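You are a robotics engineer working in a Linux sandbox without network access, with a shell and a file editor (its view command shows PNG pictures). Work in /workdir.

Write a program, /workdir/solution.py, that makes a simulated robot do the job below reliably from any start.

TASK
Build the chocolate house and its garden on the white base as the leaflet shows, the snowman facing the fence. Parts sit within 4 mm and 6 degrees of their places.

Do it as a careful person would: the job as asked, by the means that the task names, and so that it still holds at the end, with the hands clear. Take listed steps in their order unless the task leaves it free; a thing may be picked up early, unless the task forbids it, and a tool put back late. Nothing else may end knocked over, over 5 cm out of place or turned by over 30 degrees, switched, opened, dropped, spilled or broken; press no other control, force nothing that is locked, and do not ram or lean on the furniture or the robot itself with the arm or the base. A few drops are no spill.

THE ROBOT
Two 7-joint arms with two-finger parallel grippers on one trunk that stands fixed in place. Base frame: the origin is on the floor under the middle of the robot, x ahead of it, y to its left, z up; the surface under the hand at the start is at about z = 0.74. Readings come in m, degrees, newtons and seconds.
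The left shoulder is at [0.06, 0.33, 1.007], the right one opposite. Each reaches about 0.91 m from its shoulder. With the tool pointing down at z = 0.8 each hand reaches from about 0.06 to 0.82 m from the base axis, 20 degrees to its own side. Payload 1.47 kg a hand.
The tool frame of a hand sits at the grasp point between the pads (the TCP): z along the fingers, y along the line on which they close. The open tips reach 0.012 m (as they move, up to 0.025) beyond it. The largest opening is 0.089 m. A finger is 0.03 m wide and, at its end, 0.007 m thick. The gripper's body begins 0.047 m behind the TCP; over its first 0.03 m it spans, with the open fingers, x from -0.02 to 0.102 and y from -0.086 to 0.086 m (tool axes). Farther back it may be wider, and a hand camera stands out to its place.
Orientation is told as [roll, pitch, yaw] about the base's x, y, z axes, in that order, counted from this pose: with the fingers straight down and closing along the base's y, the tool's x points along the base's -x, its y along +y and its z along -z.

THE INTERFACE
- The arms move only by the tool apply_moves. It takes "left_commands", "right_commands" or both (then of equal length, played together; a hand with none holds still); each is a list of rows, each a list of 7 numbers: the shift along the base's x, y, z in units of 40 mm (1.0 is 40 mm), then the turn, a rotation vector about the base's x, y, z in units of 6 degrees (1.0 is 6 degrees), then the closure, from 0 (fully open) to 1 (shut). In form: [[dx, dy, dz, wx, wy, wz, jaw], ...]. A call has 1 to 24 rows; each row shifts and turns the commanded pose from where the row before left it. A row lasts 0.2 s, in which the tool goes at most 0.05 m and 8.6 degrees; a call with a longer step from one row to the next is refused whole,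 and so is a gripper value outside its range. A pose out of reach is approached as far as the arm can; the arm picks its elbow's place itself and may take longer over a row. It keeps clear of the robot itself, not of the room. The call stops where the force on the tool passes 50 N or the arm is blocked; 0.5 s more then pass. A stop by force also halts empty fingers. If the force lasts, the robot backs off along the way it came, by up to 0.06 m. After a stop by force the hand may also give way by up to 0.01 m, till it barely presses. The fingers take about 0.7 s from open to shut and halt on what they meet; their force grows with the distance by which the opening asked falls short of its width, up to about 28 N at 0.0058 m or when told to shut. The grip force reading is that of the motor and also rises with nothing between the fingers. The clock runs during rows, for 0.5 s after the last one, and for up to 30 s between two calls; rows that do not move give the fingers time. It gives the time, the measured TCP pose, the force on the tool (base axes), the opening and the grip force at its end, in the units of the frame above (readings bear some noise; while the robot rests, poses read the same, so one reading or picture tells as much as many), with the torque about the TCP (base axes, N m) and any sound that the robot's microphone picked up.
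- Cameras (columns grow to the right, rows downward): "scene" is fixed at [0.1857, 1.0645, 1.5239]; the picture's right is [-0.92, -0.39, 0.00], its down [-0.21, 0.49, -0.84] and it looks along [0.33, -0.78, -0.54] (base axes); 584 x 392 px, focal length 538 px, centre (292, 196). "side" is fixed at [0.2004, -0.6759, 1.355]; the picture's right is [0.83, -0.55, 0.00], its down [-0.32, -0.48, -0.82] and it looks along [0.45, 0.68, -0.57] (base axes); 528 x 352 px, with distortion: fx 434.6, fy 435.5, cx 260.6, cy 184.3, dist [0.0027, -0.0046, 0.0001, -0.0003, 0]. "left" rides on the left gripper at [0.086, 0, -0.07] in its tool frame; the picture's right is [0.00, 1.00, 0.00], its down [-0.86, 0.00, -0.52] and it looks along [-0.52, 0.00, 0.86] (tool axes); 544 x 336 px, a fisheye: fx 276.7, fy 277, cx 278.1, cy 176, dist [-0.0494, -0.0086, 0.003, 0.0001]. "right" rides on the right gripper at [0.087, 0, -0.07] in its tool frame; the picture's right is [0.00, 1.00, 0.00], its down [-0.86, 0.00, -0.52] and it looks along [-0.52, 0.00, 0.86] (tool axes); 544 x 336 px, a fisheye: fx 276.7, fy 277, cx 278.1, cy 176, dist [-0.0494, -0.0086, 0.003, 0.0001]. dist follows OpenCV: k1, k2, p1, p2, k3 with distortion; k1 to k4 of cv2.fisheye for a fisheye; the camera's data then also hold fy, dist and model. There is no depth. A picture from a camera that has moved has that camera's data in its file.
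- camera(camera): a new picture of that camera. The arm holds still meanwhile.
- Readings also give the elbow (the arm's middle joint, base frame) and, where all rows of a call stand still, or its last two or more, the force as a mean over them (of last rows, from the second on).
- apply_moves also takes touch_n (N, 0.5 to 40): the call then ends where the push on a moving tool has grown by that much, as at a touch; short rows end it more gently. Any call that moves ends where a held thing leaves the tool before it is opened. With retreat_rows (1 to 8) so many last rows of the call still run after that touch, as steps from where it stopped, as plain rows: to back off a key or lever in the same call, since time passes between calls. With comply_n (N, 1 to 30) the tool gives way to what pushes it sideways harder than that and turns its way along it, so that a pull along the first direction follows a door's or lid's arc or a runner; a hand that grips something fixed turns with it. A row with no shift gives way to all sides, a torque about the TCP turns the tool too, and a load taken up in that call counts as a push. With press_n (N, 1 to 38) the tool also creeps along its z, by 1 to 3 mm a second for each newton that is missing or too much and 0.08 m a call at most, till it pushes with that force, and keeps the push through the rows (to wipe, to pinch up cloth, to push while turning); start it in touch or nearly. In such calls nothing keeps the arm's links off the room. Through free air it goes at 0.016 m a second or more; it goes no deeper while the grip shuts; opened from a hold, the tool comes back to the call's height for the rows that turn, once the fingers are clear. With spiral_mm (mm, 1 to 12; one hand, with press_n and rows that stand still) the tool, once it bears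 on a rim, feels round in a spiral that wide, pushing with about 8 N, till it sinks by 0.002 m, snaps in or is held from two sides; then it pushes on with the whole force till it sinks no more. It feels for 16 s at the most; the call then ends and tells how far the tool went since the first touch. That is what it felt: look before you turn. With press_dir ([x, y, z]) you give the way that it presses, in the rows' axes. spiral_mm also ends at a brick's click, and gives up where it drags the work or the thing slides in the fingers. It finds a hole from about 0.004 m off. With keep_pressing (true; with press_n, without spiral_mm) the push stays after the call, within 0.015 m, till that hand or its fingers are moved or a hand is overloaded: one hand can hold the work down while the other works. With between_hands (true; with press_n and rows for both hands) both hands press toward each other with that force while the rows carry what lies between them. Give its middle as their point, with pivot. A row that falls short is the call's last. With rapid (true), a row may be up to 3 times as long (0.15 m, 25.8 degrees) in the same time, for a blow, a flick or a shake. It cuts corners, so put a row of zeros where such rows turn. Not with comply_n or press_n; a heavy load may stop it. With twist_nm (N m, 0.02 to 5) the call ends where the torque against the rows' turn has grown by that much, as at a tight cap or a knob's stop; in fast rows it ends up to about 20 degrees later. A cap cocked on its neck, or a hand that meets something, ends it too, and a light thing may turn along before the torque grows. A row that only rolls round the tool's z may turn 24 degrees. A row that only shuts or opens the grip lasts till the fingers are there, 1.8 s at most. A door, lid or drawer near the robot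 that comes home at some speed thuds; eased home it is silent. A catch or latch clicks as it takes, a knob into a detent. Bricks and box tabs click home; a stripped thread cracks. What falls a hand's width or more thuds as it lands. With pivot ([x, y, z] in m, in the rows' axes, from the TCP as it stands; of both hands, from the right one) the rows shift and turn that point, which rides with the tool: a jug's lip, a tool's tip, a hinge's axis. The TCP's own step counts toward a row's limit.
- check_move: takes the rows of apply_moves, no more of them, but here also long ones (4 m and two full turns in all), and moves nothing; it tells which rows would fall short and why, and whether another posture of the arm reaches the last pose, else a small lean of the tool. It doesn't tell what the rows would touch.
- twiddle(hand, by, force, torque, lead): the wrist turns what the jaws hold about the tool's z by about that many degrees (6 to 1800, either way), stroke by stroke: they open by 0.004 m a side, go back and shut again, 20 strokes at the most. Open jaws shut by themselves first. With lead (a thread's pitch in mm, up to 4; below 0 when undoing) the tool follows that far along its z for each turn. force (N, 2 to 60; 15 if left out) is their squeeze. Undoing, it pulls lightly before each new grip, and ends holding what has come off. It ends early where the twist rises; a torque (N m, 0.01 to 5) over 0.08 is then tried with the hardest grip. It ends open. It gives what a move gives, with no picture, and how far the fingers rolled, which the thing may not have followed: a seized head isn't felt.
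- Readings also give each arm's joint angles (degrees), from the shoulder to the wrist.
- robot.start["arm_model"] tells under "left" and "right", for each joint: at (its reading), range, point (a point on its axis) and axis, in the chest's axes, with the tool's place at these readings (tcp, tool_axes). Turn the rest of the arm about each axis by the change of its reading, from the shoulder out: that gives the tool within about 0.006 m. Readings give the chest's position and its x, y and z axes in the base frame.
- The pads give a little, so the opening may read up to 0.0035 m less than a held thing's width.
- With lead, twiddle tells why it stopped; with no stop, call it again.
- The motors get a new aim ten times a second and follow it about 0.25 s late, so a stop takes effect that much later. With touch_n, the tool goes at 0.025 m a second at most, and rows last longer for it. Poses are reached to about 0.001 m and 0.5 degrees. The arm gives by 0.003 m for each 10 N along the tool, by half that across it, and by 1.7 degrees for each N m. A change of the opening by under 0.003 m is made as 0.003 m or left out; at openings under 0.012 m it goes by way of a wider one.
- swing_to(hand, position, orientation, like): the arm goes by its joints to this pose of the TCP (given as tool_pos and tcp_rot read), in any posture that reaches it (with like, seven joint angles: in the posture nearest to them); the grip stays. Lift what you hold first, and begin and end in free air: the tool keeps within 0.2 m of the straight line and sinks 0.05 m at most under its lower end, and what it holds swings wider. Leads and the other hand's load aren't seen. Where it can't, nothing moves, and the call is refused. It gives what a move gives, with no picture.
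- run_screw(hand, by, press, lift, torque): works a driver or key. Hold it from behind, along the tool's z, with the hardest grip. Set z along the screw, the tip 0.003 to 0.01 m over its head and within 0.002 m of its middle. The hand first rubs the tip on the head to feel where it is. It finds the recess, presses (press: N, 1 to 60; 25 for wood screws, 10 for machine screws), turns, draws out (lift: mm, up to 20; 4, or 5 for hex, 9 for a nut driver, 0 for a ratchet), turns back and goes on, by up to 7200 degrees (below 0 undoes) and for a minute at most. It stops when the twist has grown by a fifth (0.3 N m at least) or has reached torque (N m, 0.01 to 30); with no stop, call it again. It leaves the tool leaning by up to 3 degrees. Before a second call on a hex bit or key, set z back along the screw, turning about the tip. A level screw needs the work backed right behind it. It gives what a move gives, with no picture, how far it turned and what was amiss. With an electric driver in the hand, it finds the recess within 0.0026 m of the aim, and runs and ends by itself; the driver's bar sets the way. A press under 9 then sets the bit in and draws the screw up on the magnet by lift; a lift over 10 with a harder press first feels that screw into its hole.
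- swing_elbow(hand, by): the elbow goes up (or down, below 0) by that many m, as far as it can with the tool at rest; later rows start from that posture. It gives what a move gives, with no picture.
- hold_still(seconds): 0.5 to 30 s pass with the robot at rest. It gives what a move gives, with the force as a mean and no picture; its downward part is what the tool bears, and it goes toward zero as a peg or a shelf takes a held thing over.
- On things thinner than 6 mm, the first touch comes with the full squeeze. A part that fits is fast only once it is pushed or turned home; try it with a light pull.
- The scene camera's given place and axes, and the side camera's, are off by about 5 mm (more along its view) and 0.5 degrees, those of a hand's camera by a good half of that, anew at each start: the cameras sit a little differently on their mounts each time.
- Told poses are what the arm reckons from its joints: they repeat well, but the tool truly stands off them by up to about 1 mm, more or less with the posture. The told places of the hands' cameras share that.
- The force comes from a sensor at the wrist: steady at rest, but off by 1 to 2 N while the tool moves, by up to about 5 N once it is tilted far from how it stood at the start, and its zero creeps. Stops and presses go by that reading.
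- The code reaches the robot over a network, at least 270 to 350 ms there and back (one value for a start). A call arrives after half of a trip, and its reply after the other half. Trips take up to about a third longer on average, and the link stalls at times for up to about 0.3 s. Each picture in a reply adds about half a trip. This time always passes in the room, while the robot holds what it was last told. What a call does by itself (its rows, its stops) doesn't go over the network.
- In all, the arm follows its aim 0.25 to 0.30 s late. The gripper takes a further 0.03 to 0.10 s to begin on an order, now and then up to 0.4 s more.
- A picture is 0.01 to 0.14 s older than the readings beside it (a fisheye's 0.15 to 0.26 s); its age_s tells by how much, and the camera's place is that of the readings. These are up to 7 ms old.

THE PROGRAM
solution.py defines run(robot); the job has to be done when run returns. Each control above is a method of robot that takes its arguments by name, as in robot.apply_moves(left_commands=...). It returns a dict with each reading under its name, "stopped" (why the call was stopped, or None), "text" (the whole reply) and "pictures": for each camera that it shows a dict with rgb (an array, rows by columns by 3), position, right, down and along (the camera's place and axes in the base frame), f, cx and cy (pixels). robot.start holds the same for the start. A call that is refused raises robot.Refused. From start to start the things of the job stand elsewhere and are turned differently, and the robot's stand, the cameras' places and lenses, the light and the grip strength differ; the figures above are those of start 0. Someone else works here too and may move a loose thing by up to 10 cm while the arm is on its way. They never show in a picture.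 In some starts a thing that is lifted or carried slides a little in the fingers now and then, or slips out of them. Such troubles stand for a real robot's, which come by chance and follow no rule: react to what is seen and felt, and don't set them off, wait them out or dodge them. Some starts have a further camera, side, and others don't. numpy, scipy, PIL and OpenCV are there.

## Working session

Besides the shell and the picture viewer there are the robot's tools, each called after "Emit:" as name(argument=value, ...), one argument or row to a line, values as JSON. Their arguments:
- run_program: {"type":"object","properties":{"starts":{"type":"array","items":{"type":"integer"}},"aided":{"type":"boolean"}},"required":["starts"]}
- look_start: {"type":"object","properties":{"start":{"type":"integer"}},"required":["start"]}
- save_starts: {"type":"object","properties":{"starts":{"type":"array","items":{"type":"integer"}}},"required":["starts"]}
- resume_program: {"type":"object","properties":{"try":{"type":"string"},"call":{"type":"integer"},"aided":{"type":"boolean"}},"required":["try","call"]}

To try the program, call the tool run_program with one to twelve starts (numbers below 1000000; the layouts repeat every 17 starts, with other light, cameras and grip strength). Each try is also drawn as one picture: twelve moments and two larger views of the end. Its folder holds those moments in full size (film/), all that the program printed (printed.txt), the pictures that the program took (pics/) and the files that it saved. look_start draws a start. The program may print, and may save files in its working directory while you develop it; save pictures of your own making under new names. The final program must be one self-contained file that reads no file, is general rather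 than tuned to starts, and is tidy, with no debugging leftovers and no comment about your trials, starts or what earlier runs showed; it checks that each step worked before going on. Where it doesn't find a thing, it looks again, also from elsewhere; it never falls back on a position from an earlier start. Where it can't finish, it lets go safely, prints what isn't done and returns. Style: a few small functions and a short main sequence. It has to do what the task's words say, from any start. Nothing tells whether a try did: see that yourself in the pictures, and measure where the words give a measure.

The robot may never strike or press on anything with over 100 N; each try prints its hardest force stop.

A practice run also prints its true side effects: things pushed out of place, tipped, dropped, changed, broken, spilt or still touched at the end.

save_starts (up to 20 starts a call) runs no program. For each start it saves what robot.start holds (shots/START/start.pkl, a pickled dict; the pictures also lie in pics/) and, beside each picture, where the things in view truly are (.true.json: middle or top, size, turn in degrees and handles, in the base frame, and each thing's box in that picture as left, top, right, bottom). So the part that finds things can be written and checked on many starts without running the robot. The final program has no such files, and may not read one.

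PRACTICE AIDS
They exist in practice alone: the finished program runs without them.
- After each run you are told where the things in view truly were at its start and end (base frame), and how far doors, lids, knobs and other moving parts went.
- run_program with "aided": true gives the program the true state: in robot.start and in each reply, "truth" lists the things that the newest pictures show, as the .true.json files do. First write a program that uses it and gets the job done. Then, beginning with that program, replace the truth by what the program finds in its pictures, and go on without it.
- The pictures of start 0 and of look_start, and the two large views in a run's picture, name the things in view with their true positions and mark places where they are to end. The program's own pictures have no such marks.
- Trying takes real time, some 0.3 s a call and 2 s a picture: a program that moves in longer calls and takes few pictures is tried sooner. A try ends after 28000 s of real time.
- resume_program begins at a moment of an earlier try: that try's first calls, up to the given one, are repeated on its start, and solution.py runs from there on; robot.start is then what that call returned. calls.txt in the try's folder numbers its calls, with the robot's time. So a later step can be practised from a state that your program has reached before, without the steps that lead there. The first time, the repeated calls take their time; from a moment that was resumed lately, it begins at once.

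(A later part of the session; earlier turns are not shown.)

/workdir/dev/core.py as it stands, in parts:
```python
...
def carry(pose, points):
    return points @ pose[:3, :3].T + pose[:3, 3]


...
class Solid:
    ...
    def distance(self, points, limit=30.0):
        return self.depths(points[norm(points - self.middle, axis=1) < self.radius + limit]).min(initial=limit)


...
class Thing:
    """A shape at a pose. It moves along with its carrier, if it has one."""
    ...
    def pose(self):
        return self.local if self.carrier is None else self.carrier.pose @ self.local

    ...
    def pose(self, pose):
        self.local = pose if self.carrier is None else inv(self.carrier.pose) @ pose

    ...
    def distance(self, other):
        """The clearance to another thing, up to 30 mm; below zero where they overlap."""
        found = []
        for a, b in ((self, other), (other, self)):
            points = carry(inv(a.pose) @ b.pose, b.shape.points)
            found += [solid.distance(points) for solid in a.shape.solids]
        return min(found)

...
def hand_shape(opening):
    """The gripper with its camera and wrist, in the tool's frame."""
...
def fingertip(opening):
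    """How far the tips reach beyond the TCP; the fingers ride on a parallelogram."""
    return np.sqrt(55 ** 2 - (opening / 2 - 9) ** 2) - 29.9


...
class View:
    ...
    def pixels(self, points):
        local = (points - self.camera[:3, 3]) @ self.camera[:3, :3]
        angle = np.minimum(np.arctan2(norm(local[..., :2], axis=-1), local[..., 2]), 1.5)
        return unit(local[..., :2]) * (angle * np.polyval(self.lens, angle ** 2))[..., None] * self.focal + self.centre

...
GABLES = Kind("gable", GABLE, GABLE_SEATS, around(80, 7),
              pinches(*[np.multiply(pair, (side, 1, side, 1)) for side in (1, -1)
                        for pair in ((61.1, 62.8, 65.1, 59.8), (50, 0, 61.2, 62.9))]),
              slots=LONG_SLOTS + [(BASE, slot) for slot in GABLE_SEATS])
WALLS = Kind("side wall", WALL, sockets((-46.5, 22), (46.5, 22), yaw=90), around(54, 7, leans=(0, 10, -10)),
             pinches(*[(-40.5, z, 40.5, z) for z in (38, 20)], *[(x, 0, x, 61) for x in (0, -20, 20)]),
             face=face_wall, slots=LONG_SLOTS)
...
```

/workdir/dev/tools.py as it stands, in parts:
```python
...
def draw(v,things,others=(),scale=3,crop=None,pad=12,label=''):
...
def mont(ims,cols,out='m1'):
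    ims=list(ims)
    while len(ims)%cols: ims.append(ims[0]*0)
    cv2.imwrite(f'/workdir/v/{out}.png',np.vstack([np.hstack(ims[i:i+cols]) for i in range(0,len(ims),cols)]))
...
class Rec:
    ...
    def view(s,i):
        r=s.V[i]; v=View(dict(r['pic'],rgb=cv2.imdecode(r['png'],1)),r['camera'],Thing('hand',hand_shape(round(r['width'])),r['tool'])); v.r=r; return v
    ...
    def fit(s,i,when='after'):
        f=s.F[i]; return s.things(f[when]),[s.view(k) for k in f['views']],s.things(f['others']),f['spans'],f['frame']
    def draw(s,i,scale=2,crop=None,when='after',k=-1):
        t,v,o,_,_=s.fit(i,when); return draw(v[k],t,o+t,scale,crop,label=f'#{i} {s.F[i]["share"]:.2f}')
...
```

```bash
cd /workdir; cat src/h_job.py; cat dev/hook.py dev/limit.py dev/drop.py dev/x_quick.py dev/lg dev/tools.py dev/ed.py
```

```text
# ---------------------------------------------------------------- taking a part

def grasp(move):
    return move.part.pose @ move.start_turn @ move.hold.pose


def approach(scene, move):
    """Bring the hand before a part and measure it from two sides; tell whether it lies as the move assumes."""
    arm, part, planned = move.arm, move.part, move.part.pose

    def as_planned(views):
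        faced = part.kind.face(part, views, scene.things) or not move.final
        return faced and move.hold in part.holds and norm(gap(planned, part.pose)) < 15

    sides = bearing(planned[:3, 1]) + np.array([-30, 30]) if part.kind is HEADS else bearing(grasp(move)[:3, 0]) + np.array([-90, 90])
    arm.opening = move.hold.opening
    aside = scene.look_at(arm, part.middle, sides)
    scene.measure(part, [aside], 12 if part.upright else 3)
    if not as_planned([aside]):
        return False
    arm.travel(grasp(move) @ shift(0, 0, -45))
    ahead = arm.look()
    if part.upright:
        scene.measure(part, [ahead], 4)
    scene.measure(part, [ahead, aside], 2)
    return as_planned([ahead, aside])


def pick(scene, move):
    """Take a part and lift it clear."""
    arm, part, hold, tool = move.arm, move.part, move.hold, grasp(move)
    if arm.line(tool, stride=10, touch_n=7):
        arm.line(arm.pose @ shift(0, 0, -1.2))
    reached = norm(gap(arm.pose, tool)) < 3.5
    if reached:
        arm.grip(hold.width - min(0.6, 0.5 * sum(part.setbacks.values())) if part.kind.soft else 0)
    if not (reached and (arm.grips(hold.width) or part.kind.soft)):
        arm.draw_back(hold.opening)
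        raise Trouble(f"the {part.name} wasn't caught")
    arm.look()
    arm.part, arm.hold, part.origin = part, hold, part.state
    part.carrier = Thing("pads", None, np.eye(4), arm)
    part.local = twist(untwist(inv(arm.pose) @ tool) * (1, 0, 1, 0, 1, 0)) @ inv(hold.pose)
    arm.line(shift(0, 0, 14) @ arm.pose, stride=5)
    arm.line(shift(0, 0, 100) @ arm.pose)
    check_hold(scene, arm, arm.look())


def check_hold(scene, arm, view):
    """See that the part is still in the hand, and how it lies there."""
    part = arm.part
    if part.upright and part.kind in (BODIES, HEADS, ROOFS):
        spans = (5, 1, 6, 0, 2, 0) if part.kind is ROOFS else (0, 0, 7, 0, 0, 0)
        part.pose = max((part.match([view], scene.things, spans, slid) for slid in (0, 10)), key=lambda match: match[0])[1]
    spans = (0, 0.5, 0, 0.2, 0, 0.2) if part.upright else (3, 1, 3, 3, 8, 3)
    share = fit(part.carrier, [view], scene.things, spans, [part])
    if part.kind.soft:
        held = face_wafer(part, [view], scene.things) if part.kind is WAFERS else share > PRESENT
    else:
        held = abs(arm.width - arm.hold.width) < 3 or arm.grips(arm.hold.width)
    if not held:
        raise Lost(arm.release())


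def drag(scene, part):
    """Pull a part that can't be gripped where it lies out into the open, under the fingertips."""
    step = way_out(scene, part)
    arm, tool = finger_on(scene, part, step)
    arm.opening = 0
    scene.use(arm)
    arm.travel(shift(0, 0, 15) @ tool)
    arm.line(shift(0, 0, -2) @ tool, stride=0.7, touch_n=4)
    arm.play([np.r_[step / 20, 0, 0, 0]] * 20, press_n=3, press_dir=[0, 0, -1], touch_n=10)
    arm.line(shift(0, 0, 45) @ arm.pose, stride=10)
    part.pose = shift(*step) @ part.pose
    scene.find_again(part)


# ---------------------------------------------------------------- setting it in its place

HOVER = 32.0


def seat_pose(move):
    return move.carrier.pose @ move.seat if move.carrier else move.seat


def seat_axes(move):
    """The axes along which a part is aimed and lowered."""
    return seat_pose(move)[:3, :3] if move.carrier else np.eye(3)


def tool_for(move, place):
    """Where the tool must be for the held part to stand so far off its seat."""
    return shift(*seat_axes(move) @ place) @ seat_pose(move) @ inv(move.part.pose) @ move.arm.pose


def offset(move):
    """How far the part is shifted and turned off its seat."""
    return (gap(seat_pose(move), move.part.pose).reshape(2, 3) @ seat_axes(move)).ravel()


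def sight(scene, move, doubt):
    """Look at the held part and the base together."""
    view = move.arm.look()
    check_hold(scene, move.arm, view)
    if move.carrier:
        scene.measure(move.carrier, [view], doubt)


def aim(scene, move, place):
    """Bring the held part exactly to a place over its seat."""
    for _ in range(3):
        sight(scene, move, 4)
        error = offset(move) - np.r_[place, 0, 0, 0]
        move.arm.nudge(tool_for(move, place))
        if norm(error[:2]) < 1.5 and norm(error[3:]) < 1.2:
            return


def lower(scene, move, feel_round):
    """Lower the held part till it bears, feeling round for the opening if asked; tell whether it went in."""
    arm, part, kind, down = move.arm, move.part, move.part.kind, -seat_axes(move)[:, 2]
    arm.line(shift(*down * (offset(move)[2] + 1)) @ arm.pose, stride=1.5, touch_n=4 if kind.soft else 7)
    if kind in (BODIES, HEADS):
        check_hold(scene, arm, arm.look())
    if offset(move)[2] > kind.depth + 1.5:
        part.pose = shift(*down * (offset(move)[2] - kind.depth)) @ part.pose
    if feel_round and offset(move)[2] > kind.depth - 2.5:
        arm.play([np.zeros(6)] * 2, press_n=10, spiral_mm=3, press_dir=down.tolist())
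    return offset(move)[2] < kind.depth - 2.5 or not move.carrier


def set_in(scene, move):
    """Put the held part into its seat; where it bears too soon, try again a little to the side.

    A part that has slid in the fingers bears too soon as well: a touch on the rim, well aside, tells by how much."""
    arm, kind = move.arm, move.part.kind
    slide = kind.slide * move.final
    for attempt, (x, y) in enumerate([(0, 0), (0, 2.5), (0, 0), (0.7, 0.3), (-0.7, -0.3), (0, -2.5), (0, 0.7), (0, -0.7)]):
        aim(scene, move, (x, y, HOVER) if not slide else (-slide, 0, HOVER))
        if lower(scene, move, attempt > 2 and abs(y) < 1 and not kind.soft and not slide):
            if slide:
                height = offset(move)[2] + 0.7
                arm.line(tool_for(move, (-slide, 0, height)), tool_for(move, (-0.5, 0, height)), stride=1, touch_n=5)
            return
        arm.line(shift(*seat_axes(move)[:, 2] * (HOVER - offset(move)[2])) @ arm.pose, stride=5)
    raise Trouble(f"the {kind.name} would not go in")


def place(scene, move):
    """Carry the held part to its seat, set it in, let go and see that it stays."""
    arm, part, kind = move.arm, move.part, move.part.kind
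    rise = scene.base.pose[:3, :3] @ kind.slant * max(25, scene.table + 95 - seat_pose(move)[2, 3])
    over = (-kind.slide * move.final, 0, HOVER)
    scene.use(arm)
    arm.travel(shift(*rise) @ tool_for(move, over))
    sight(scene, move, 12)
    arm.line(shift(*rise) @ tool_for(move, over), tool_for(move, over), stride=10, touch_n=7)
    set_in(scene, move)
    arm.release()
    part.state = move.carrier, move.seat, bool(move.carrier) or move.seat[2, 2] > 0.99
    view = arm.look()
    if move.carrier:
        fit(move.carrier, [view], scene.things, move.carrier.spans(3))
    share, part.pose = part.match([view], scene.things, part.spans(3))
    if share < PRESENT:
        raise Lost(part)
    scene.settle(part)


def note_seat(scene, part):
    """Note in which seat a part has been let go, if in any; tell whether it has."""
    telling, play = part.shape.telling | (part.kind is HEADS), 6 if part.kind.slots else 3.5
    for seat, spin in itertools.product(vacant(scene, part.kind), part.kind.turns):
        error = untwist(inv(scene.base.pose @ seat @ spin) @ part.pose)
        if norm(error[:3]) < play and norm(error[3:] * telling) < 5 and all(arm.part is not part for arm in scene.arms):
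            part.state, part.seat = (scene.base, seat @ spin, True), seat
    return part.seat is not None


# ---------------------------------------------------------------- the job

def build(scene, kind):
    """Fill a vacant seat with a part of this kind. Tell whether that went smoothly."""
    part, seat = choose(scene, kind)
    for _ in range(24):
        if note_seat(scene, part):
            return not part.setbacks
        move = plan(scene, part, seat)
        if move is NO_MOVE:
            if part.carrier:
                break
            drag(scene, part)
            continue
        attempt = move.arm, move.hold, bool(move.carrier)
        try:
            if move.arm.part:
                place(scene, move)
            elif approach(scene, move):
                pick(scene, move)
        except Lost as lost:
            part.setbacks[attempt] += 0.3
            scene.find_again(lost.thing)
        except Trouble:
            part.setbacks[attempt] += 5 if move.arm.part else 1
    raise Trouble(f"the {part.name} would not go into its place")


def inspect(scene):
    """Look at the work from three sides, and find whatever has left its seat."""
    views = scene.look_round(scene.base.middle)
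    fit(scene.base, views, scene.things, scene.base.spans(12))
    for part in [thing for thing in scene.things if isinstance(thing, Part) and thing.seat is not None]:
        shown = sum(len(view.outline(part, scene.things)[0]) for view in views)
        if shown > 40 and part.match(views, scene.things, part.spans(3))[0] < 0.35:
            part.seat = None
            scene.find_again(part)
            note_seat(scene, part)


def unbuilt(scene):
    return [kind for kind in LEAFLET for _ in vacant(scene, kind)]


def withdraw(scene):
    """Set down whatever is still held, and take both hands away."""
    for arm in sorted(scene.arms, key=lambda arm: arm.pose[2, 3]):
        for rest in rests(scene, arm.part) if arm.part else []:
            move = route(scene, arm.part, [first_stand(scene, arm.part), rest]) if arm.part else NO_MOVE
            with contextlib.suppress(Trouble):
                if move.arm:
                    place(scene, move)
        with contextlib.suppress(Trouble):
            arm.park()


def run(robot):
    scene = Scene(robot)
    try:
        scene.explore()
        for _ in range(30):
            if unbuilt(scene) and not (build(scene, unbuilt(scene)[0]) and unbuilt(scene)):
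                inspect(scene)
    except Trouble as trouble:
        print(f"Stopped: {trouble}.")
    withdraw(scene)
    if unbuilt(scene):
        print("Not in place:", ", ".join(kind.name for kind in unbuilt(scene)))


# ======== dev hook
import pickle as _pk, time as _time, traceback as _tb
np.set_printoptions(precision=2, suppress=True, linewidth=200)
NOTES=[]; LOG=[]; STATES={}; _views=[]; _t0=_time.time(); _CLOCK=[0]; _ROB=[None]
_SH={id(v):k for k,v in list(globals().items()) if isinstance(v,Shape)}
_KN={id(v):k for k,v in list(globals().items()) if isinstance(v,Kind)}
def _th(t): return (t.name,_SH.get(id(t.shape)),None if t.pose is None else t.pose.copy())
_logf=open('log.txt','w')
def dbg(*a): print('%.0f'%_CLOCK[0],*a,file=_logf,flush=True)
class _Rob:
    def __init__(s,r): s._r=r; s.start=r.start; s.Refused=r.Refused; s.last=r.start; s.n=0; s.npic=0
    def __getattr__(s,n):
        f=getattr(s._r,n)
        def g(**k):
            try: r=f(**k)
            except s.Refused as e: dbg('   refused',n,str(e)[:200]); raise
            s.n+=1
            if n=='camera': s.pic=r; s.npic+=1
            elif 'time_s' in r:
                s.last=r; _CLOCK[0]=r['time_s']
                ex=[l for l in r['text'].split('\n') if l and not l.startswith(('left_','right_','chest','time_s','left joints','right joints','truth','stops so far'))]
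                if ex: dbg('   call',s.n,n,{a:b for a,b in k.items() if 'commands' not in a and a!='press_dir'},' | '.join(ex).replace('the force on the tool changed by as much as was asked; the commanded pose now lies on the row\'s line, as far along as the tool got','TOUCH')[:300])
            return r
        return g
_look=Arm.look
def _look2(self,*a,**k):
    v=_look(self,*a,**k); r=self.robot.pic; p=r['pictures'][self.side]
    v.idx=len(_views); v.truth=r.get('truth'); v.call=self.robot.n
    _views.append(dict(png=cv2.imencode('.png',p['rgb'])[1],pic={k:x for k,x in p.items() if k!='rgb'},camera=v.camera.copy(),tool=v.hand.pose.copy(),width=self.width,side=self.side,truth=v.truth,call=v.call,t=_CLOCK[0]))
    return v
Arm.look=_look2
_fit=fit
def fit(thing,views,others,spans,traced=None,**k):
    things=traced or [thing]; p0=thing.pose; before=[_th(t) for t in things]; sh=_fit(thing,views,others,spans,traced,**k)
    LOG.append(dict(before=before,after=[_th(t) for t in things],views=[v.idx for v in views],others=[_th(t) for t in others if t not in things],spans=spans,frame=p0,share=sh))
    dbg('   fit#%d'%(len(LOG)-1),thing.name,len(things),'v',[v.idx for v in views],'share %.2f'%sh,untwist(inv(p0)@thing.pose))
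    return sh
_TN={'gable':'gable wall','side wall':'side wall','door':'door slab','tree':'fir tree','fence':'fence panel','roof':'roof slab','candy stick':'candy stick',"snowman's body":'snowman body','wafer':'wafer roll','base':'snow base'}
def _tr(part,truth):
    ts=[t for t in truth or [] if t['name']==_TN.get(part.name)]
    if not ts: return None
    t=min(ts,key=lambda t:norm(np.array(t['centre'])*1e3-part.middle))
    return '%s tilt %s/%.0f dyaw %.1f'%(((np.array(t['centre'])*1e3-part.middle)@part.pose[:3,:3]).round(1),t['tilt'],np.degrees(np.arccos(part.pose[2,2].clip(-1,1))),(t['yaw']-bearing(part.pose[:3,0])+90)%180-90)
def _wrap(owner,name,after,before=None):
    f=owner[name] if isinstance(owner,dict) else getattr(owner,name)
    def g(*a,**k):
        t0=_time.process_time()
        if before: before(*a)
        try: r=f(*a,**k)
        except Trouble as e:
            if not getattr(e,'told',0): e.told=1; dbg('TROUBLE in',name,e); NOTES.append('<%d %s: %s>'%(_CLOCK[0],name,str(e).replace('is not where it was','lost')[4:]))
            raise
        if after: after(r,_time.process_time()-t0,*a)
        return r
    if isinstance(owner,dict): owner[name]=g
    else: setattr(owner,name,g)
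def _state(sc):
    return dict(origins=[(None if not getattr(t,'origin',None) else (sc.things.index(t.origin[0]) if t.origin[0] else None,)+tuple(t.origin[1:])) for t in sc.things],table=sc.table,back=sc.back,mounts=[(a.mount,a.told_mount,a.opening) for a in sc.arms],
      things=[(t.name,_KN[id(t.kind)] if isinstance(t,Part) else None,_SH[id(t.shape)],t.local if t.carrier in sc.things else t.pose,sc.things.index(t.carrier) if t.carrier in sc.things else None,t.upright,
               next((i for i,s in enumerate(t.kind.seats) if s is t.seat),None) if isinstance(t,Part) else None) for t in sc.things])
def _restore(sc,st):
    G=globals(); sc.table,sc.back=st['table'],st['back']; sc.things=[]
    for a,(m,t,o) in zip(sc.arms,st['mounts']): a.mount,a.told_mount,a.opening=m,t,o
    for n,k,sh,loc,c,up,seat in st['things']:
        t=Part(G[k],loc) if k else Thing(n,G[sh],loc); t.upright=up; sc.things.append(t)
        if seat is not None: t.seat=t.kind.seats[seat]
    for t,row in zip(sc.things,st['things']): t.carrier=None if row[4] is None else sc.things[row[4]]
    sc.base=sc.things[0]
def _save(sc,label): STATES[_ROB[0].n]=(label,_state(sc))
_G=globals(); _tries=[0]
_wrap(_G,'build',lambda r,dt,sc,k:dbg('DONE',k.name),lambda sc,k:(_save(sc,k.name),dbg('BUILD',k.name,'after call',_ROB[0].n)))
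_wrap(_G,'plan',lambda m,dt,sc,p,s:dbg('plan NONE') if m.arm is None else dbg('plan',p.name,m.arm.side,'cost %.2f hold %d'%(m.cost,p.holds.index(m.hold)),'final' if m.final else 'rest '+('slot' if m.carrier else 'table' if m.seat[2,2]>.99 else 'lying'),'held' if m.arm.part else '','%.1fs'%dt))
_wrap(_G,'approach',lambda r,dt,sc,m:dbg('approach',r,'truth',_tr(m.part,_views[-1]['truth'])))
_wrap(_G,'pick',None)
_wrap(_G,'drag',None,lambda sc,p:(dbg('DRAG',p.name),NOTES.append('drag')))
_wrap(_G,'way_out',lambda r,dt,*a:dbg('  way',r,dt))
_wrap(Arm,'grips',lambda r,dt,a,w:dbg('  grips',r,'%.1f mm %.1f N'%(a.width,_ROB[0].last[a.side+'_grip_force'])))
_wrap(_G,'check_hold',lambda r,dt,sc,a,v:dbg('  truth-held',_tr(a.part,v.truth),'w %.1f sq %.1f'%(a.width,_ROB[0].last[a.side+'_grip_force'])))
_wrap(_G,'aim',lambda r,dt,sc,m,p:dbg('aimed',offset(m)))
def _low(r,dt,sc,m,f): _tries[0]+=1; dbg('lowered',r,offset(m),np.array(_ROB[0].last[m.arm.side+'_wrist_force']))
_wrap(_G,'lower',_low)
def _set(r,dt,sc,m): NOTES.append('%s%s%s%d'%('' if m.final else '*' if m.carrier else '^' if m.seat[2,2]>.99 else '_',m.part.name[-4:],m.arm.side[0].upper(),_tries[0])); dbg('set',offset(m))
_wrap(_G,'set_in',_set,lambda *a:_tries.__setitem__(0,0))
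_wrap(_G,'place',lambda r,dt,sc,m:dbg('placed',offset(m),'truth',_tr(m.part,_views[-1]['truth'])))
_wrap(_G,'feel_height',lambda r,dt,*a:dbg('felt %.2f'%r))
_wrap(_G,'calibrate',lambda r,dt,a,b:dbg('calibrated',a.side,untwist(inv(a.told_mount)@a.mount),untwist(b.pose)))
_wrap(Scene,'find',lambda r,dt,sc,t,v,*a:dbg('found',t.name,untwist(t.pose),'upright' if t.upright else 'FALLEN','%.1fs'%dt,'truth',_tr(t,sum([x['truth'] or [] for x in _views[-3:]],[]))),lambda sc,t,v,*a:(dbg('find',t.name,'views',[x.idx for x in v]),LOG.append(dict(find=sc.things.index(t),state=_state(sc),views=[x.idx for x in v],share=0,after=[],before=[],others=[]))))
_wrap(Scene,'look_round',None,lambda sc,p:(dbg('look round',p),NOTES.append('o')))
_wrap(_G,'inspect',None,lambda sc:dbg('INSPECT'))
_run=run
def run(robot):
    R=_ROB[0]=_Rob(robot)
    try: (globals().get('experiment') or _run)(R)
    except Exception: print(_tb.format_exc()[-600:])
    print(' '.join(NOTES)); print('calls',R.n,'pics',R.npic,'sim %.0f real %.0f cpu %.0f'%(_CLOCK[0],_time.time()-_t0,_time.process_time()))
    _pk.dump(dict(views=_views,fits=LOG,states=STATES),open('rec.pkl','wb'))


_p=plan
def plan(*a):
    if _CLOCK[0]>1700: raise Trouble('out of time')
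    return _p(*a)


# ======== forced drops
_RNG=[None]; _PEND=[None]
_place0=place
def place(scene,move):
    if _PEND[0] is None: return _place0(scene,move)
    phase,_PEND[0]=_PEND[0],None; arm=move.arm; u=_RNG[0].uniform(); scene.use(arm)
    over=tool_for(move,(0,0,HOVER)); top=arm.aloft(over)
    if phase=='lift': arm.line(shift(0,0,u*100-40)@arm.pose)
    elif phase=='swing':
        way=arm.chain.forward(np.linspace(*arm.chain.solve([arm.aloft(arm.pose),top])[0],11))[0]; arm.travel(arm.aloft(way[int(u*10.99)]))
    else: arm.travel(shift(0,0,20+u*(top[2,3]-over[2,3]-20))@over)
    dbg('DROP',move.part.name,phase,move.part.middle); NOTES.append('\n  DROP-'+move.part.name[-4:]+'-'+phase)
    arm.grip(move.hold.opening); arm.robot.hold_still(seconds=1.0)
    raise Lost(arm.release())
def _seed(R): _RNG[0]=np.random.default_rng(int(abs(R.start['left_tool_pos'][0]*1e4+R.start['right_tool_pos'][1]*1e7))+SEED)
def _try(sc,kind,phase,budget=520):
    _PEND[0]=phase; _END[0]=_CLOCK[0]+budget
    try: build(sc,kind); NOTES.append('OK'); return True
    except Trouble as e:
        NOTES.append('FAIL'); dbg('FAIL',e); _END[0]=1e9; withdraw(sc); return False
_END=[1e9]; _plan0=plan
def plan(*a):
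    if _CLOCK[0]>_END[0]: raise Trouble('    out of time')
    return _plan0(*a)
SEED=2
_plan1=plan; _FORCE=[0]
def plan(sc,part,seat):
    if _FORCE[0] and part.carrier is None and not part.upright and not part.kind.soft:
        _FORCE[0]=0; return NO_MOVE
    return _plan1(sc,part,seat)
def experiment(R):
    _seed(R); sc=Scene(R); sc.explore(); rng=_RNG[0]
    S=[[(GABLES,1),(GABLES,0),(WALLS,1),(DOORS,1)],[(GABLES,0),(GABLES,0),(ROOFS,1),(ROOFS,1),(WAFERS,1)],
       [(TREES,1),(BODIES,1),(HEADS,1)],[(WALLS,1),(STICKS,1),(FENCES,1),(TREES,1)]][rng.integers(4)]
    for k,d in S:
        _FORCE[0]=rng.uniform()<.3
        ok=_try(sc,k,rng.choice(['swing','lift','descent']) if d else None,420)
        if not ok and k in (GABLES,ROOFS,BODIES): break
#!/bin/bash
# lg run from to [fits]
f=/workdir/runs/$1/log.txt
awk -v a=$2 -v b=$3 '$1>=a && $1<=b' $f | { if [ -z "$4" ]; then grep -v "fit#"; else cat; fi; } | sed -e 's/  */ /g' -e 's/\[ /[/g' -e 's/ \]/]/g' -e 's/the commanded pose.*//' -e 's/stopped in //' | cut -c1-${W:-150}
import sys; sys.path.insert(0,'/workdir/dev')
from core import *
import pickle, glob, json, time
np.set_printoptions(precision=2, suppress=True, linewidth=170)
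def load(run,n): return pickle.load(open(glob.glob(f'/workdir/runs/{run}*/{n}.pkl')[0],'rb'))
MOUNT0=shift(86.4,0,-70.1)@turn('y',-31.1)@turn('z',90)
CORR0={'left':twist([0.67,1.7,1.47,-.05,.04,-.01]),'right':twist([2.8,4.4,-5.1,-.16,-.28,-.22])}
def toolof(r,side):
    T=shift(*1000*np.array(r[side+'_tool_pos'])); T[:3,:3]=Rotation.from_euler('xyz',r[side+'_tcp_rot'],degrees=True).as_matrix(); return T@DOWN
def oldview(run,n):
    d=load(run,n); cam=told_camera(d['pic']); tool=cam@inv(MOUNT0)
    if run=='003': side='left' if n[0] in 'bk' else 'right'; d['reply'][side+'_gripper_width']=.089
    else: side=min(('left','right'),key=lambda s:norm(toolof(d['reply'],s)[:3,3]-tool[:3,3]))
    v=View(d['pic'],cam@CORR0[side],Thing('hand',hand_shape(round(d['reply'][side+'_gripper_width']*1000)),tool)); v.d=d; v.side=side
    return v
def draw(v,things,others=(),scale=3,crop=None,pad=12,label=''):
    im=cv2.resize(np.clip(v.rgb[:,:,::-1],0,255).astype(np.uint8),None,fx=scale,fy=scale,interpolation=cv2.INTER_CUBIC); al=[]
    for t in things:
        p,n=v.outline(t,list(others)); uv=(v.pixels(p)+.5)*scale-.5; al.append(uv)
        for u in uv: cv2.circle(im,(int(round(u[0])),int(round(u[1]))),1,(255,255,0),-1)
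    if crop:
        al=np.concatenate(al)
        c=(al.min(0)+al.max(0))/2 if len(al) else np.array([272,168])*scale
        im=cv2.getRectSubPix(im,crop,(float(round(c[0])),float(round(c[1]))))
    im=np.ascontiguousarray(im[::-1,::-1]); cv2.putText(im,label,(3,16),0,.55,(0,255,255),2)
    return im
def mont(ims,cols,out='m1'):
    ims=list(ims)
    while len(ims)%cols: ims.append(ims[0]*0)
    cv2.imwrite(f'/workdir/v/{out}.png',np.vstack([np.hstack(ims[i:i+cols]) for i in range(0,len(ims),cols)]))
import core
class Rec:
    def __init__(s,run):
        s.dir=sorted(glob.glob(f'/workdir/runs/{run}*'),key=len)[0]; d=pickle.load(open(s.dir+'/rec.pkl','rb')); s.V,s.F=d['views'],d['fits']; s.d=d
    def view(s,i):
        r=s.V[i]; v=View(dict(r['pic'],rgb=cv2.imdecode(r['png'],1)),r['camera'],Thing('hand',hand_shape(round(r['width'])),r['tool'])); v.r=r; return v
    def things(s,l): return [Thing(n,getattr(core,k),p) for n,k,p in l if k and p is not None]
    def fit(s,i,when='after'):
        f=s.F[i]; return s.things(f[when]),[s.view(k) for k in f['views']],s.things(f['others']),f['spans'],f['frame']
    def draw(s,i,scale=2,crop=None,when='after',k=-1):
        t,v,o,_,_=s.fit(i,when); return draw(v[k],t,o+t,scale,crop,label=f'#{i} {s.F[i]["share"]:.2f}')
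import resource
def rss(): return resource.getrusage(resource.RUSAGE_SELF).ru_maxrss//1024
class _R0:
    def __init__(s,k=0): s.start=pickle.load(open(f'/workdir/shots/{k}/start.pkl','rb'))
def scene_of(st,k=0):
    sc=Scene(_R0(k)); G=vars(core); sc.table,sc.back=st['table'],st['back']; sc.things=[]
    for a,(m,t,o) in zip(sc.arms,st['mounts']): a.mount,a.told_mount,a.opening=m,t,o
    for n,k,sh,loc,c,up,seat in st['things']:
        t=Part(G[k],loc) if k else Thing(n,G[sh],loc); t.upright=up; sc.things.append(t)
        if seat is not None: t.seat=t.kind.seats[seat]
    for t,row in zip(sc.things,st['things']): t.carrier=None if row[4] is None else sc.things[row[4]]
    for t,o in zip(sc.things,st.get('origins',[])):
        if o: t.origin=(None if o[0] is None else sc.things[o[0]],)+o[1:]
    sc.base=sc.things[0]; return sc
def sub(f,a,b,n=1):
    f='/workdir/src/'+f+'.py' if '/' not in f else f
    s=open(f).read(); assert s.count(a)>=1,(f,a); open(f,'w').write(s.replace(a,b) if n==0 else s.replace(a,b,n))
def between(f,a,b,new):
    f='/workdir/src/'+f+'.py' if '/' not in f else f
    s=open(f).read(); i=s.index(a); j=s.index(b,i) if b else len(s); open(f,'w').write(s[:i]+new+s[j:])
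```

```bash
cd /workdir; ls runs | tail -22; for r in runs/020*/; do echo $r; cat $r/printed.txt | cut -c1-330; done
```

```text
018_start5
018_start7
018_start8
018_start9
019_start17
019_start18
019_start19
019_start20
019_start21
019_start22
019_start23
019_start24
020_start0
020_start1
020_start2
020_start3
020_start4
020_start5
020_start6
020_start7
020_start8
020_start9
runs/020_start0/

  DROP-wall-descent o OK 
  DROP-tick-descent o OK 
  DROP-ence-descent o <824 find: fence is nowhere to be seen> FAIL 
  DROP-tree-lift o o _treeR1 <1050 pick: tree wasn't caught> <1063 approach: tree lost> o o treeR1 OK
calls 519 pics 146 sim 1196 real 1674 cpu 148
runs/020_start1/

  DROP-tree-lift o treeR1 OK 
  DROP-body-descent o o <732 build: out of time> FAIL
calls 300 pics 63 sim 738 real 1072 cpu 152
runs/020_start2/

  DROP-tree-swing o <309 place: tree lost> o drag o <457 place: tree lost> o o <593 build: out of time> FAIL *treeR1 
  DROP-body-swing o o <844 check_hold: snowman's body lost> o <1066 build: out of time> FAIL
calls 427 pics 96 sim 1072 real 1522 cpu 184
runs/020_start3/
ableL1 OK ableL1 OK 
  DROP-roof-lift o ^roofL1 roofR1 OK 
  DROP-roof-descent o o roofL1 OK 
  DROP-afer-swing o OK
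calls 334 pics 79 sim 725 real 1053 cpu 75
runs/020_start4/

  DROP-able-descent o OK ableL1 OK 
  DROP-wall-descent o OK 
  DROP-door-lift o o doorL1 OK
calls 268 pics 59 sim 594 real 884 cpu 59
runs/020_start5/

  DROP-able-swing o o <298 pick: gable wasn't caught> <309 approach: gable lost> o drag o <448 pick: gable wasn't caught> <479 pick: gable wasn't caught> <510 pick: gable wasn't caught> <545 pick: gable wasn't caught> <583 build: out of time> FAIL _ableL1
calls 272 pics 55 sim 630 real 905 cpu 86
runs/020_start6/
ableL1 OK ableL1 OK 
  DROP-roof-swing o o drag o roofL1 OK 
  DROP-roof-swing o drag <679 drag: left arm fell short: stopped in row 5 (left hand): the force on the tool changed by as much as was asked; the commanded pose now lies on the row's line, as far along as the tool got> FAIL
calls 300 pics 70 sim 686 real 1021 cpu 103
runs/020_start7/

  DROP-wall-swing o _wallL1 wallL4 <456 place: side wall lost> o OK 
  DROP-tick-descent o OK 
  DROP-ence-descent o OK 
  DROP-tree-lift o drag o o treeR3 OK
calls 406 pics 95 sim 916 real 1336 cpu 89
runs/020_start8/

  DROP-wall-descent o wallL1 OK 
  DROP-tick-swing o tickR1 OK 
  DROP-ence-swing o o drag o <839 set_in: fence would not go in> ^enceL1 <872 build: out of time> FAIL 
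  DROP-tree-swing o treeR1 OK
calls 437 pics 100 sim 1004 real 1540 cpu 94
runs/020_start9/

  DROP-wall-swing o o _wallL1 <467 pick: side wall wasn't caught> wallL1 <535 place: side wall lost> o <612 build: out of time> FAIL ^wallL1 
  DROP-tick-lift o tickR1 OK 
  DROP-ence-descent o OK 
  DROP-tree-descent o OK
calls 419 pics 92 sim 932 real 1332 cpu 104
```

```bash
cd /workdir; dev/lg 020_start5 180 600 | cut -c1-170 | head -90
```

```text
185 approach True truth [-0.9 0.3 -0.6] tilt 0/0 dyaw 0.3
191 grips True 6.9 mm 27.4 N
195 truth-held [-0.5 0.3 -0.6] tilt 0/0 dyaw 0.2 w 6.9 sq 28.4
195 plan gable left cost 0.32 hold 1 final held 0.1s
200 DROP gable swing [530.98 268.07 969.74]
201 call 91 apply_moves {} heard: thud
206 look round [531.12 268.31 969.54]
225 find gable views [23, 24, 25]
225 look round [614.66 265.5 750.3]
256 found gable [600.18 217.78 751.07 9.82 116.47 114.48] FALLEN 11.7s truth [0.2 -1.1 -0.8] tilt 89/90 dyaw -0.5
256 plan gable left cost 12.12 hold 49 rest lying 2.3s
288 approach True truth [-0.1 -0.1 -0.1] tilt 89/90 dyaw -0.8
294 grips False 13.6 mm 27.7 N
298 TROUBLE in pick the gable wasn't caught
298 plan gable left cost 13.04 hold 44 rest lying 2.4s
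309 TROUBLE in approach the gable is not where it was
309 look round [613.97 265.15 750.06]
339 find gable views [32, 33, 34]
339 found gable [569.71 209.75 743.63 36.07 105.55 105.55] FALLEN 4.6s truth [0.7 -0.6 0.4] tilt 90/90 dyaw -0.3
339 plan NONE
339 DRAG gable
339 way [-0. -50. 0.] 0.313111653
380 look round [600.3 199.29 743.63]
411 find gable views [35, 36, 37]
411 found gable [569.17 167.29 743.63 38.09 103.93 103.93] FALLEN 4.5s truth [0.1 -0.6 -0.7] tilt 90/90 dyaw 0.3
411 plan gable left cost 14.02 hold 11 rest lying 2.6s
440 approach True truth [0.4 -0.6 -0.9] tilt 90/90 dyaw -0.3
444 call 186 apply_moves {'touch_n': 7} row 6 (left hand): TOUCH
448 TROUBLE in pick the gable wasn't caught
448 plan gable left cost 14.02 hold 5 rest lying 2.6s
472 approach True truth [0.9 -0.6 -0.6] tilt 90/90 dyaw 0.5
475 call 200 apply_moves {'touch_n': 7} row 6 (left hand): TOUCH
480 TROUBLE in pick the gable wasn't caught
480 plan gable left cost 14.42 hold 6 rest lying 2.6s
503 approach True truth [0.6 -0.6 -0.8] tilt 90/90 dyaw -0.4
506 call 214 apply_moves {'touch_n': 7} row 6 (left hand): TOUCH
511 TROUBLE in pick the gable wasn't caught
511 plan gable right cost 14.41 hold 7 rest lying 2.7s
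538 approach True truth [-0.2 -0.6 -0.4] tilt 90/90 dyaw 0.1
546 TROUBLE in pick the gable wasn't caught
546 plan gable left cost 14.50 hold 7 rest lying 2.5s
573 approach True truth [0.6 -0.6 -0.8] tilt 90/90 dyaw -0.5
580 grips True 4.8 mm 26.8 N
584 truth-held [-0.1 -0.8 -1.1] tilt 90/90 dyaw 0.6 w 4.8 sq 26.4
584 TROUBLE in build out of time
584 FAIL out of time
598 truth-held [-0.3 -0.4 -1.2] tilt 90/89 dyaw -0.0 w 4.8 sq 26.3
```

```bash
cd /workdir; cat > dev/t_pin.py <<'E'
from tools import *
r=Rec('020_start5')
idx=[i for i,f in enumerate(r.F) if 'find' not in f and f['after'] and f['after'][0][0]=='gable' and len(f['views'])==2]
print([(i,r.F[i]['views'],r.V[r.F[i]['views'][0]]['t']) for i in idx])
ims=[]
for i in idx[-12::2]:
    t,v,o,_,_=r.fit(i)
    ims.append(draw(v[0],t,o+t,1,None,label=f'#{i}'))
mont(ims,3)
E
dev/py dev/t_pin.py; ls runs/020_start5 runs/020_start5/film; cat dev/py
```

```text
[(63, [20, 19], 184.7), (132, [30, 29], 287.7), (133, [30, 29], 287.7), (192, [39, 38], 440.4), (193, [39, 38], 440.4), (196, [41, 40], 471.7), (197, [41, 40], 471.7), (200, [43, 42], 502.6), (201, [43, 42], 502.6), (204, [45, 44], 537.9), (205, [45, 44], 537.9), (208, [47, 46], 573.3), (209, [47, 46], 573.3)]
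runs/020_start5:
calls.txt
film
film.png
log.txt
pics
printed.txt
rec.pkl
solution.py

runs/020_start5/film:
00_0s.png
01_28s.png
02_53s.png
03_87s.png
04_112s.png
05_141s.png
06_214s.png
07_273s.png
08_339s.png
09_421s.png
10_524s.png
11_630s.png
#!/bin/bash
PYTHONPATH=$PYTHONPATH:/workdir/dev exec python3 "$@"
```

View /workdir/v/m1.png

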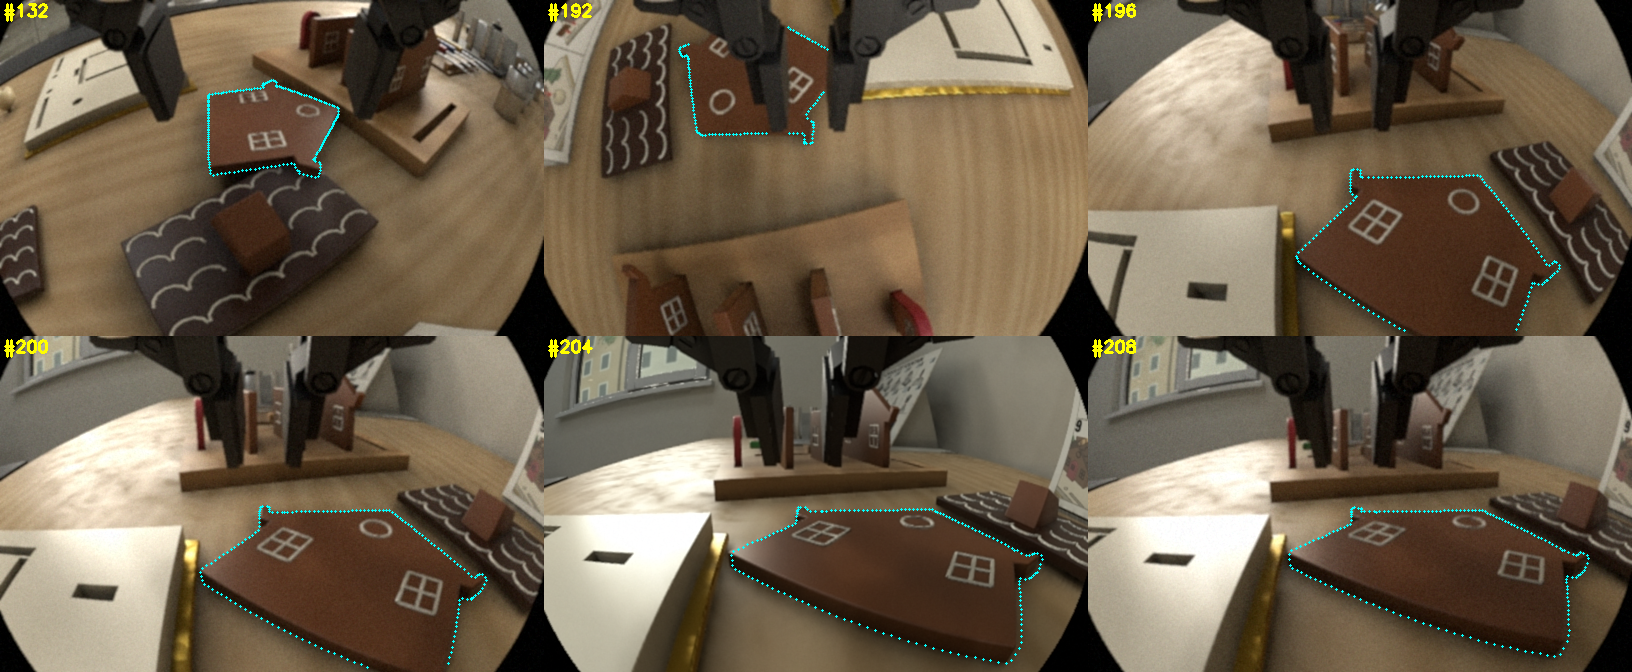

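```bash
cd /workdir; sed -n 184,190p runs/020_start5/calls.txt | cut -c1-250; cat > dev/t_pin.py <<'E'
from tools import *
for K in (GABLES,WALLS):
  H=K.holds+K.fallen
  for i,h in enumerate(H):
    if i<len(K.holds): continue
    if K is WALLS and i!=17: continue
    z=h.pose[:3,2]; x=h.pose[:3,0]
    lean=np.degrees(np.arctan2(abs(x[1]),abs(z[1])))*np.sign(x[1]*z[1])
    print(i,'w%.1f'%h.width,'tip',carry(h.pose,np.array([0,0,fingertip(h.width)])).round(1),'z',z.round(2),'lean %.0f'%lean,'clr %.1f'%Thing('h',hand_shape(h.opening),h.pose).distance(Thing('p',K.shape)))
E
dev/py dev/t_pin.py | awk 'NR<=16 || NR>=38'
```

```text
184 440.4 s apply_moves
185 440.7 s camera
186 443.8 s apply_moves
187 445.2 s apply_moves
188 446.2 s apply_moves
189 448.4 s apply_moves
190 453.6 s apply_moves
5 w5.0 tip [69.1  2.8 69.3] z [ 0.21 -0.94  0.27] lean 20 clr 0.1
6 w5.0 tip [69.5  6.2 69.8] z [ 0.34 -0.83  0.45] lean 34 clr 0.5
7 w5.0 tip [69.7  8.3 70.1] z [ 0.42 -0.72  0.56] lean 44 clr 0.6
8 w5.0 tip [56.5  8.3 52.5] z [-0.42 -0.72 -0.56] lean -44 clr 0.2
9 w5.0 tip [69.7  9.7 70.1] z [ 0.47 -0.62  0.63] lean 52 clr 0.4
10 w5.0 tip [56.5  9.7 52.5] z [-0.47 -0.62 -0.63] lean -52 clr 0.2
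11 w5.0 tip [69.1  2.8 69.3] z [ 0.21 -0.94  0.27] lean -20 clr 0.1
12 w5.0 tip [69.5  6.2 69.8] z [ 0.34 -0.83  0.45] lean -34 clr 0.5
13 w5.0 tip [56.5  8.3 52.5] z [-0.42 -0.72 -0.56] lean 44 clr 0.2
14 w5.0 tip [69.7  8.3 70.1] z [ 0.42 -0.72  0.56] lean -44 clr 0.6
15 w5.0 tip [56.5  9.7 52.5] z [-0.47 -0.62 -0.63] lean 52 clr 0.2
16 w5.0 tip [69.7  9.7 70.1] z [ 0.47 -0.62  0.63] lean -52 clr 0.4
17 w63.9 tip [45.8  2.8 33.2] z [-0.34 -0.94  0.06] lean 20 clr 4.6
18 w63.9 tip [65.4  2.8 29.7] z [ 0.34 -0.94 -0.06] lean -20 clr 5.0
19 w63.9 tip [45.2  6.2 33.3] z [-0.55 -0.83  0.1 ] lean 34 clr 5.5
20 w63.9 tip [66.   6.2 29.6] z [ 0.55 -0.83 -0.1 ] lean -34 clr 5.0
42 w5.0 tip [-56.5   9.7  52.5] z [ 0.47 -0.62 -0.63] lean -52 clr 0.2
43 w63.9 tip [-65.4   2.8  29.7] z [-0.34 -0.94 -0.06] lean 20 clr 5.0
44 w63.9 tip [-45.8   2.8  33.2] z [ 0.34 -0.94  0.06] lean -20 clr 4.6
45 w63.9 tip [-66.    6.2  29.6] z [-0.55 -0.83 -0.1 ] lean 34 clr 5.0
46 w63.9 tip [-45.2   6.2  33.3] z [ 0.55 -0.83  0.1 ] lean -34 clr 5.5
47 w63.9 tip [-44.8   8.3  33.4] z [ 0.68 -0.72  0.12] lean -44 clr 5.7
48 w63.9 tip [-44.8   9.7  33.4] z [ 0.78 -0.62  0.14] lean -52 clr 5.5
49 w63.9 tip [-45.8   2.8  33.2] z [ 0.34 -0.94  0.06] lean 20 clr 4.6
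50 w63.9 tip [-65.4   2.8  29.7] z [-0.34 -0.94 -0.06] lean -20 clr 5.0
51 w63.9 tip [-45.2   6.2  33.3] z [ 0.55 -0.83  0.1 ] lean 34 clr 5.5
52 w63.9 tip [-66.    6.2  29.6] z [-0.55 -0.83 -0.1 ] lean -34 clr 5.0
53 w63.9 tip [-44.8   8.3  33.4] z [ 0.68 -0.72  0.12] lean 44 clr 5.7
54 w63.9 tip [-66.4   8.3  29.5] z [-0.68 -0.72 -0.12] lean -44 clr 5.0
55 w63.9 tip [-44.8   9.7  33.4] z [ 0.78 -0.62  0.14] lean 52 clr 5.5
56 w63.9 tip [-66.4   9.7  29.5] z [-0.78 -0.62 -0.14] lean -52 clr 4.6
17 w81.0 tip [ 0.   8.3 27.1] z [ 0.   -0.72 -0.69] lean 44 clr 4.0
```

```bash
cd /workdir; dev/lg 020_start2 660 900 | cut -c1-150 | head -50; echo; dev/lg 020_start1 300 740 | cut -c1-150 | head -50
```

```text
663 approach True truth [-0.3 -1.4 -0.6] tilt 0/0 dyaw 80.8
669 grips True 34.0 mm 1.5 N
674 truth-held [1.4 -0.7 0.] tilt 0/0 dyaw -24.2 w 34.0 sq 2.1
674 plan snowman's body right cost 0.25 hold 0 final held 0.5s
681 DROP snowman's body swing [589.5 -71.77 980.58]
682 call 289 apply_moves {} heard: thud
688 look round [589.6 -71.77 980.68]
715 find snowman's body views [69, 70, 71]
715 look round [687.05 -83.81 755.96]
759 found snowman's body [702.37 -84.75 743.63 42.21 -44. -84.54] FALLEN 28.1s truth [-1.1 -0.1 0.4] tilt 55/55 dyaw -71.6
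759 plan snowman's body left cost 2.81 hold 1 final 1.8s
804 approach True truth [1.1 -0.1 0.6] tilt 55/54 dyaw -69.3
810 grips True 33.6 mm 0.5 N
815 truth-held [0.2 -1.7 0.4] tilt 55/50 dyaw 21.3 w 33.6 sq 0.9
815 plan snowman's body left cost 0.80 hold 1 final held 0.9s
824 truth-held [1.3 -0.9 0.2] tilt 4/2 dyaw 13.2 w 33.6 sq 1.0
831 truth-held [1.8 -0.5 1.] tilt 4/1 dyaw 13.2 w 33.6 sq 0.8
833 aimed [0.13 -0.26 32.37 0.12 0.24 -0.13]
844 TROUBLE in check_hold the snowman's body is not where it was
844 look round [536.09 4.42 760.82]
873 find snowman's body views [82, 83, 84]
873 found snowman's body [536.42 -4.06 772.85 9.11 122.87 122.87] FALLEN 5.8s truth [0.4 -1.9 0.6] tilt 36/90 dyaw -76.5
873 plan snowman's body left cost 6.10 hold 10 rest table 3.8s
894 approach False truth [3.1 -1.6 4.5] tilt 36/103 dyaw 11.0
894 plan snowman's body right cost 9.88 hold 16 rest lying 4.5s

301 placed [-0.76 -0.12 0. 0. 0. 0.06] truth [1.6 0.3 0.5] tilt 0/0 dyaw -0.2
301 DONE tree
301 BUILD snowman's body after call 139
301 plan snowman's body left cost 0.24 hold 0 final 0.4s
326 approach True truth [-0.1 0.5 -1.] tilt 0/0 dyaw -60.0
332 grips True 34.0 mm 2.7 N
337 truth-held [-0. -0. -0.5] tilt 0/0 dyaw -89.8 w 34.0 sq 2.5
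337 plan snowman's body left cost 0.25 hold 0 final held 0.3s
344 DROP snowman's body descent [523.42 50.08 948.42]
345 call 161 apply_moves {} heard: thud
350 look round [523.46 50.06 948.62]
377 find snowman's body views [38, 39, 40]
377 look round [574.29 -64.09 755.62]
415 found snowman's body [576.19 -48.35 743.97 55.4 -3.58 -6.81] FALLEN 12.2s truth [-0.2 0.1 -0.3] tilt 55/55 dyaw 10.4
415 plan snowman's body right cost 5.48 hold 10 rest table 4.1s
435 approach False truth [-1.8 -1. -1.] tilt 55/55 dyaw 31.0
435 plan snowman's body left cost 5.42 hold 10 rest table 5.1s
453 approach False truth [-0.7 -1.1 -1.8] tilt 55/55 dyaw 7.0
453 plan snowman's body right cost 4.57 hold 13 final 2.9s
483 approach False truth [-1. -2.3 -0.3] tilt 55/79 dyaw 19.0
483 plan snowman's body left cost 9.71 hold 39 rest lying 3.9s
499 approach False truth [1.5 -4.6 2.3] tilt 55/127 dyaw -25.0
499 plan snowman's body right cost 12.79 hold 7 rest lying 3.9s
516 approach False truth [2.7 -1.8 6.9] tilt 55/139 dyaw 71.0
516 plan snowman's body right cost 13.29 hold 7 rest lying 3.9s
529 approach False truth [0.9 -3.6 1.] tilt 55/91 dyaw -1.0
529 plan snowman's body right cost 10.20 hold 15 rest lying 4.3s
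543 approach False truth [0.8 -1.4 -0.2] tilt 55/76 dyaw -17.0
543 plan snowman's body right cost 9.88 hold 24 rest lying 4.5s
555 approach False truth [-1. -2.4 -1.] tilt 55/79 dyaw 19.0
555 plan snowman's body left cost 9.71 hold 39 rest lying 3.8s
572 approach False truth [0.3 -2. -1.6] tilt 55/67 dyaw 3.0
572 plan snowman's body right cost 5.67 hold 14 rest table 3.6s
589 approach False truth [1. -3.4 -0.9] tilt 55/79 dyaw -21.0
589 plan snowman's body right cost 9.88 hold 24 rest lying 4.6s
604 approach False truth [2.1 -4.9 2.4] tilt 55/115 dyaw -17.0
604 plan snowman's body right cost 12.58 hold 16 rest lying 4.8s
620 approach False truth [1.6 -5.1 4.2] tilt 55/130 dyaw -37.0
620 plan snowman's body right cost 13.21 hold 7 rest lying 6.7s
634 approach False truth [-1.3 -2.9 -0.3] tilt 55/67 dyaw 23.0
634 plan snowman's body left cost 6.14 hold 14 rest table 7.3s
655 approach False truth [1.1 -4. -0.3] tilt 55/88 dyaw -25.0
655 plan snowman's body right cost 10.05 hold 24 rest lying 7.4s
677 approach False truth [2.3 -3.1 2.2] tilt 55/115 dyaw -17.0
677 plan snowman's body right cost 12.72 hold 7 rest lying 9.2s
696 approach False truth [-2.5 -2.6 0.9] tilt 55/85 dyaw 47.0
696 plan snowman's body left cost 9.80 hold 30 rest lying 6.5s
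715 approach False truth [1.3 -4.4 2.1] tilt 55/115 dyaw -17.0
715 plan snowman's body right cost 12.63 hold 16 rest lying 5.0s
732 approach False truth [2.3 -4.4 4.2] tilt 55/133 dyaw -49.0
```

```bash
cd /workdir; cat > dev/t_body.py <<'E'
from tools import *
ims=[]
for run,rng in (('020_start1',range(41,59)),('020_start2',list(range(72,77))+list(range(81,88)))):
    r=Rec(run)
    for i in rng:
        v=r.view(i); t=[t for t in v.r['truth'] or [] if t['name']=='snowman body']
        if not t: continue
        c=np.array(t[0]['centre'])*1e3; p=v.pixels(c[None])[0]; d=norm(c-v.camera[:3,3]); s=277*70/d
        im=cv2.resize(cv2.getRectSubPix(np.uint8(v.rgb[:,:,::-1]),(int(s),int(s)),tuple(map(float,p))),(200,200),interpolation=cv2.INTER_CUBIC)
        im=np.ascontiguousarray(im[::-1,::-1]); cv2.putText(im,'%d %d'%(i,t[0]['tilt']),(3,16),0,.55,(0,255,255),2); ims.append(im)
print(t)
mont(ims,8)
E
dev/py dev/t_body.py
```

```text
[{'name': 'snowman body', 'centre': [0.539, 0.016, 0.771], 'size': [0.035, 0.035, 0.039], 'yaw': 95.0, 'tilt': 36, 'foot_top_z': [0.742, 0.799]}]
```

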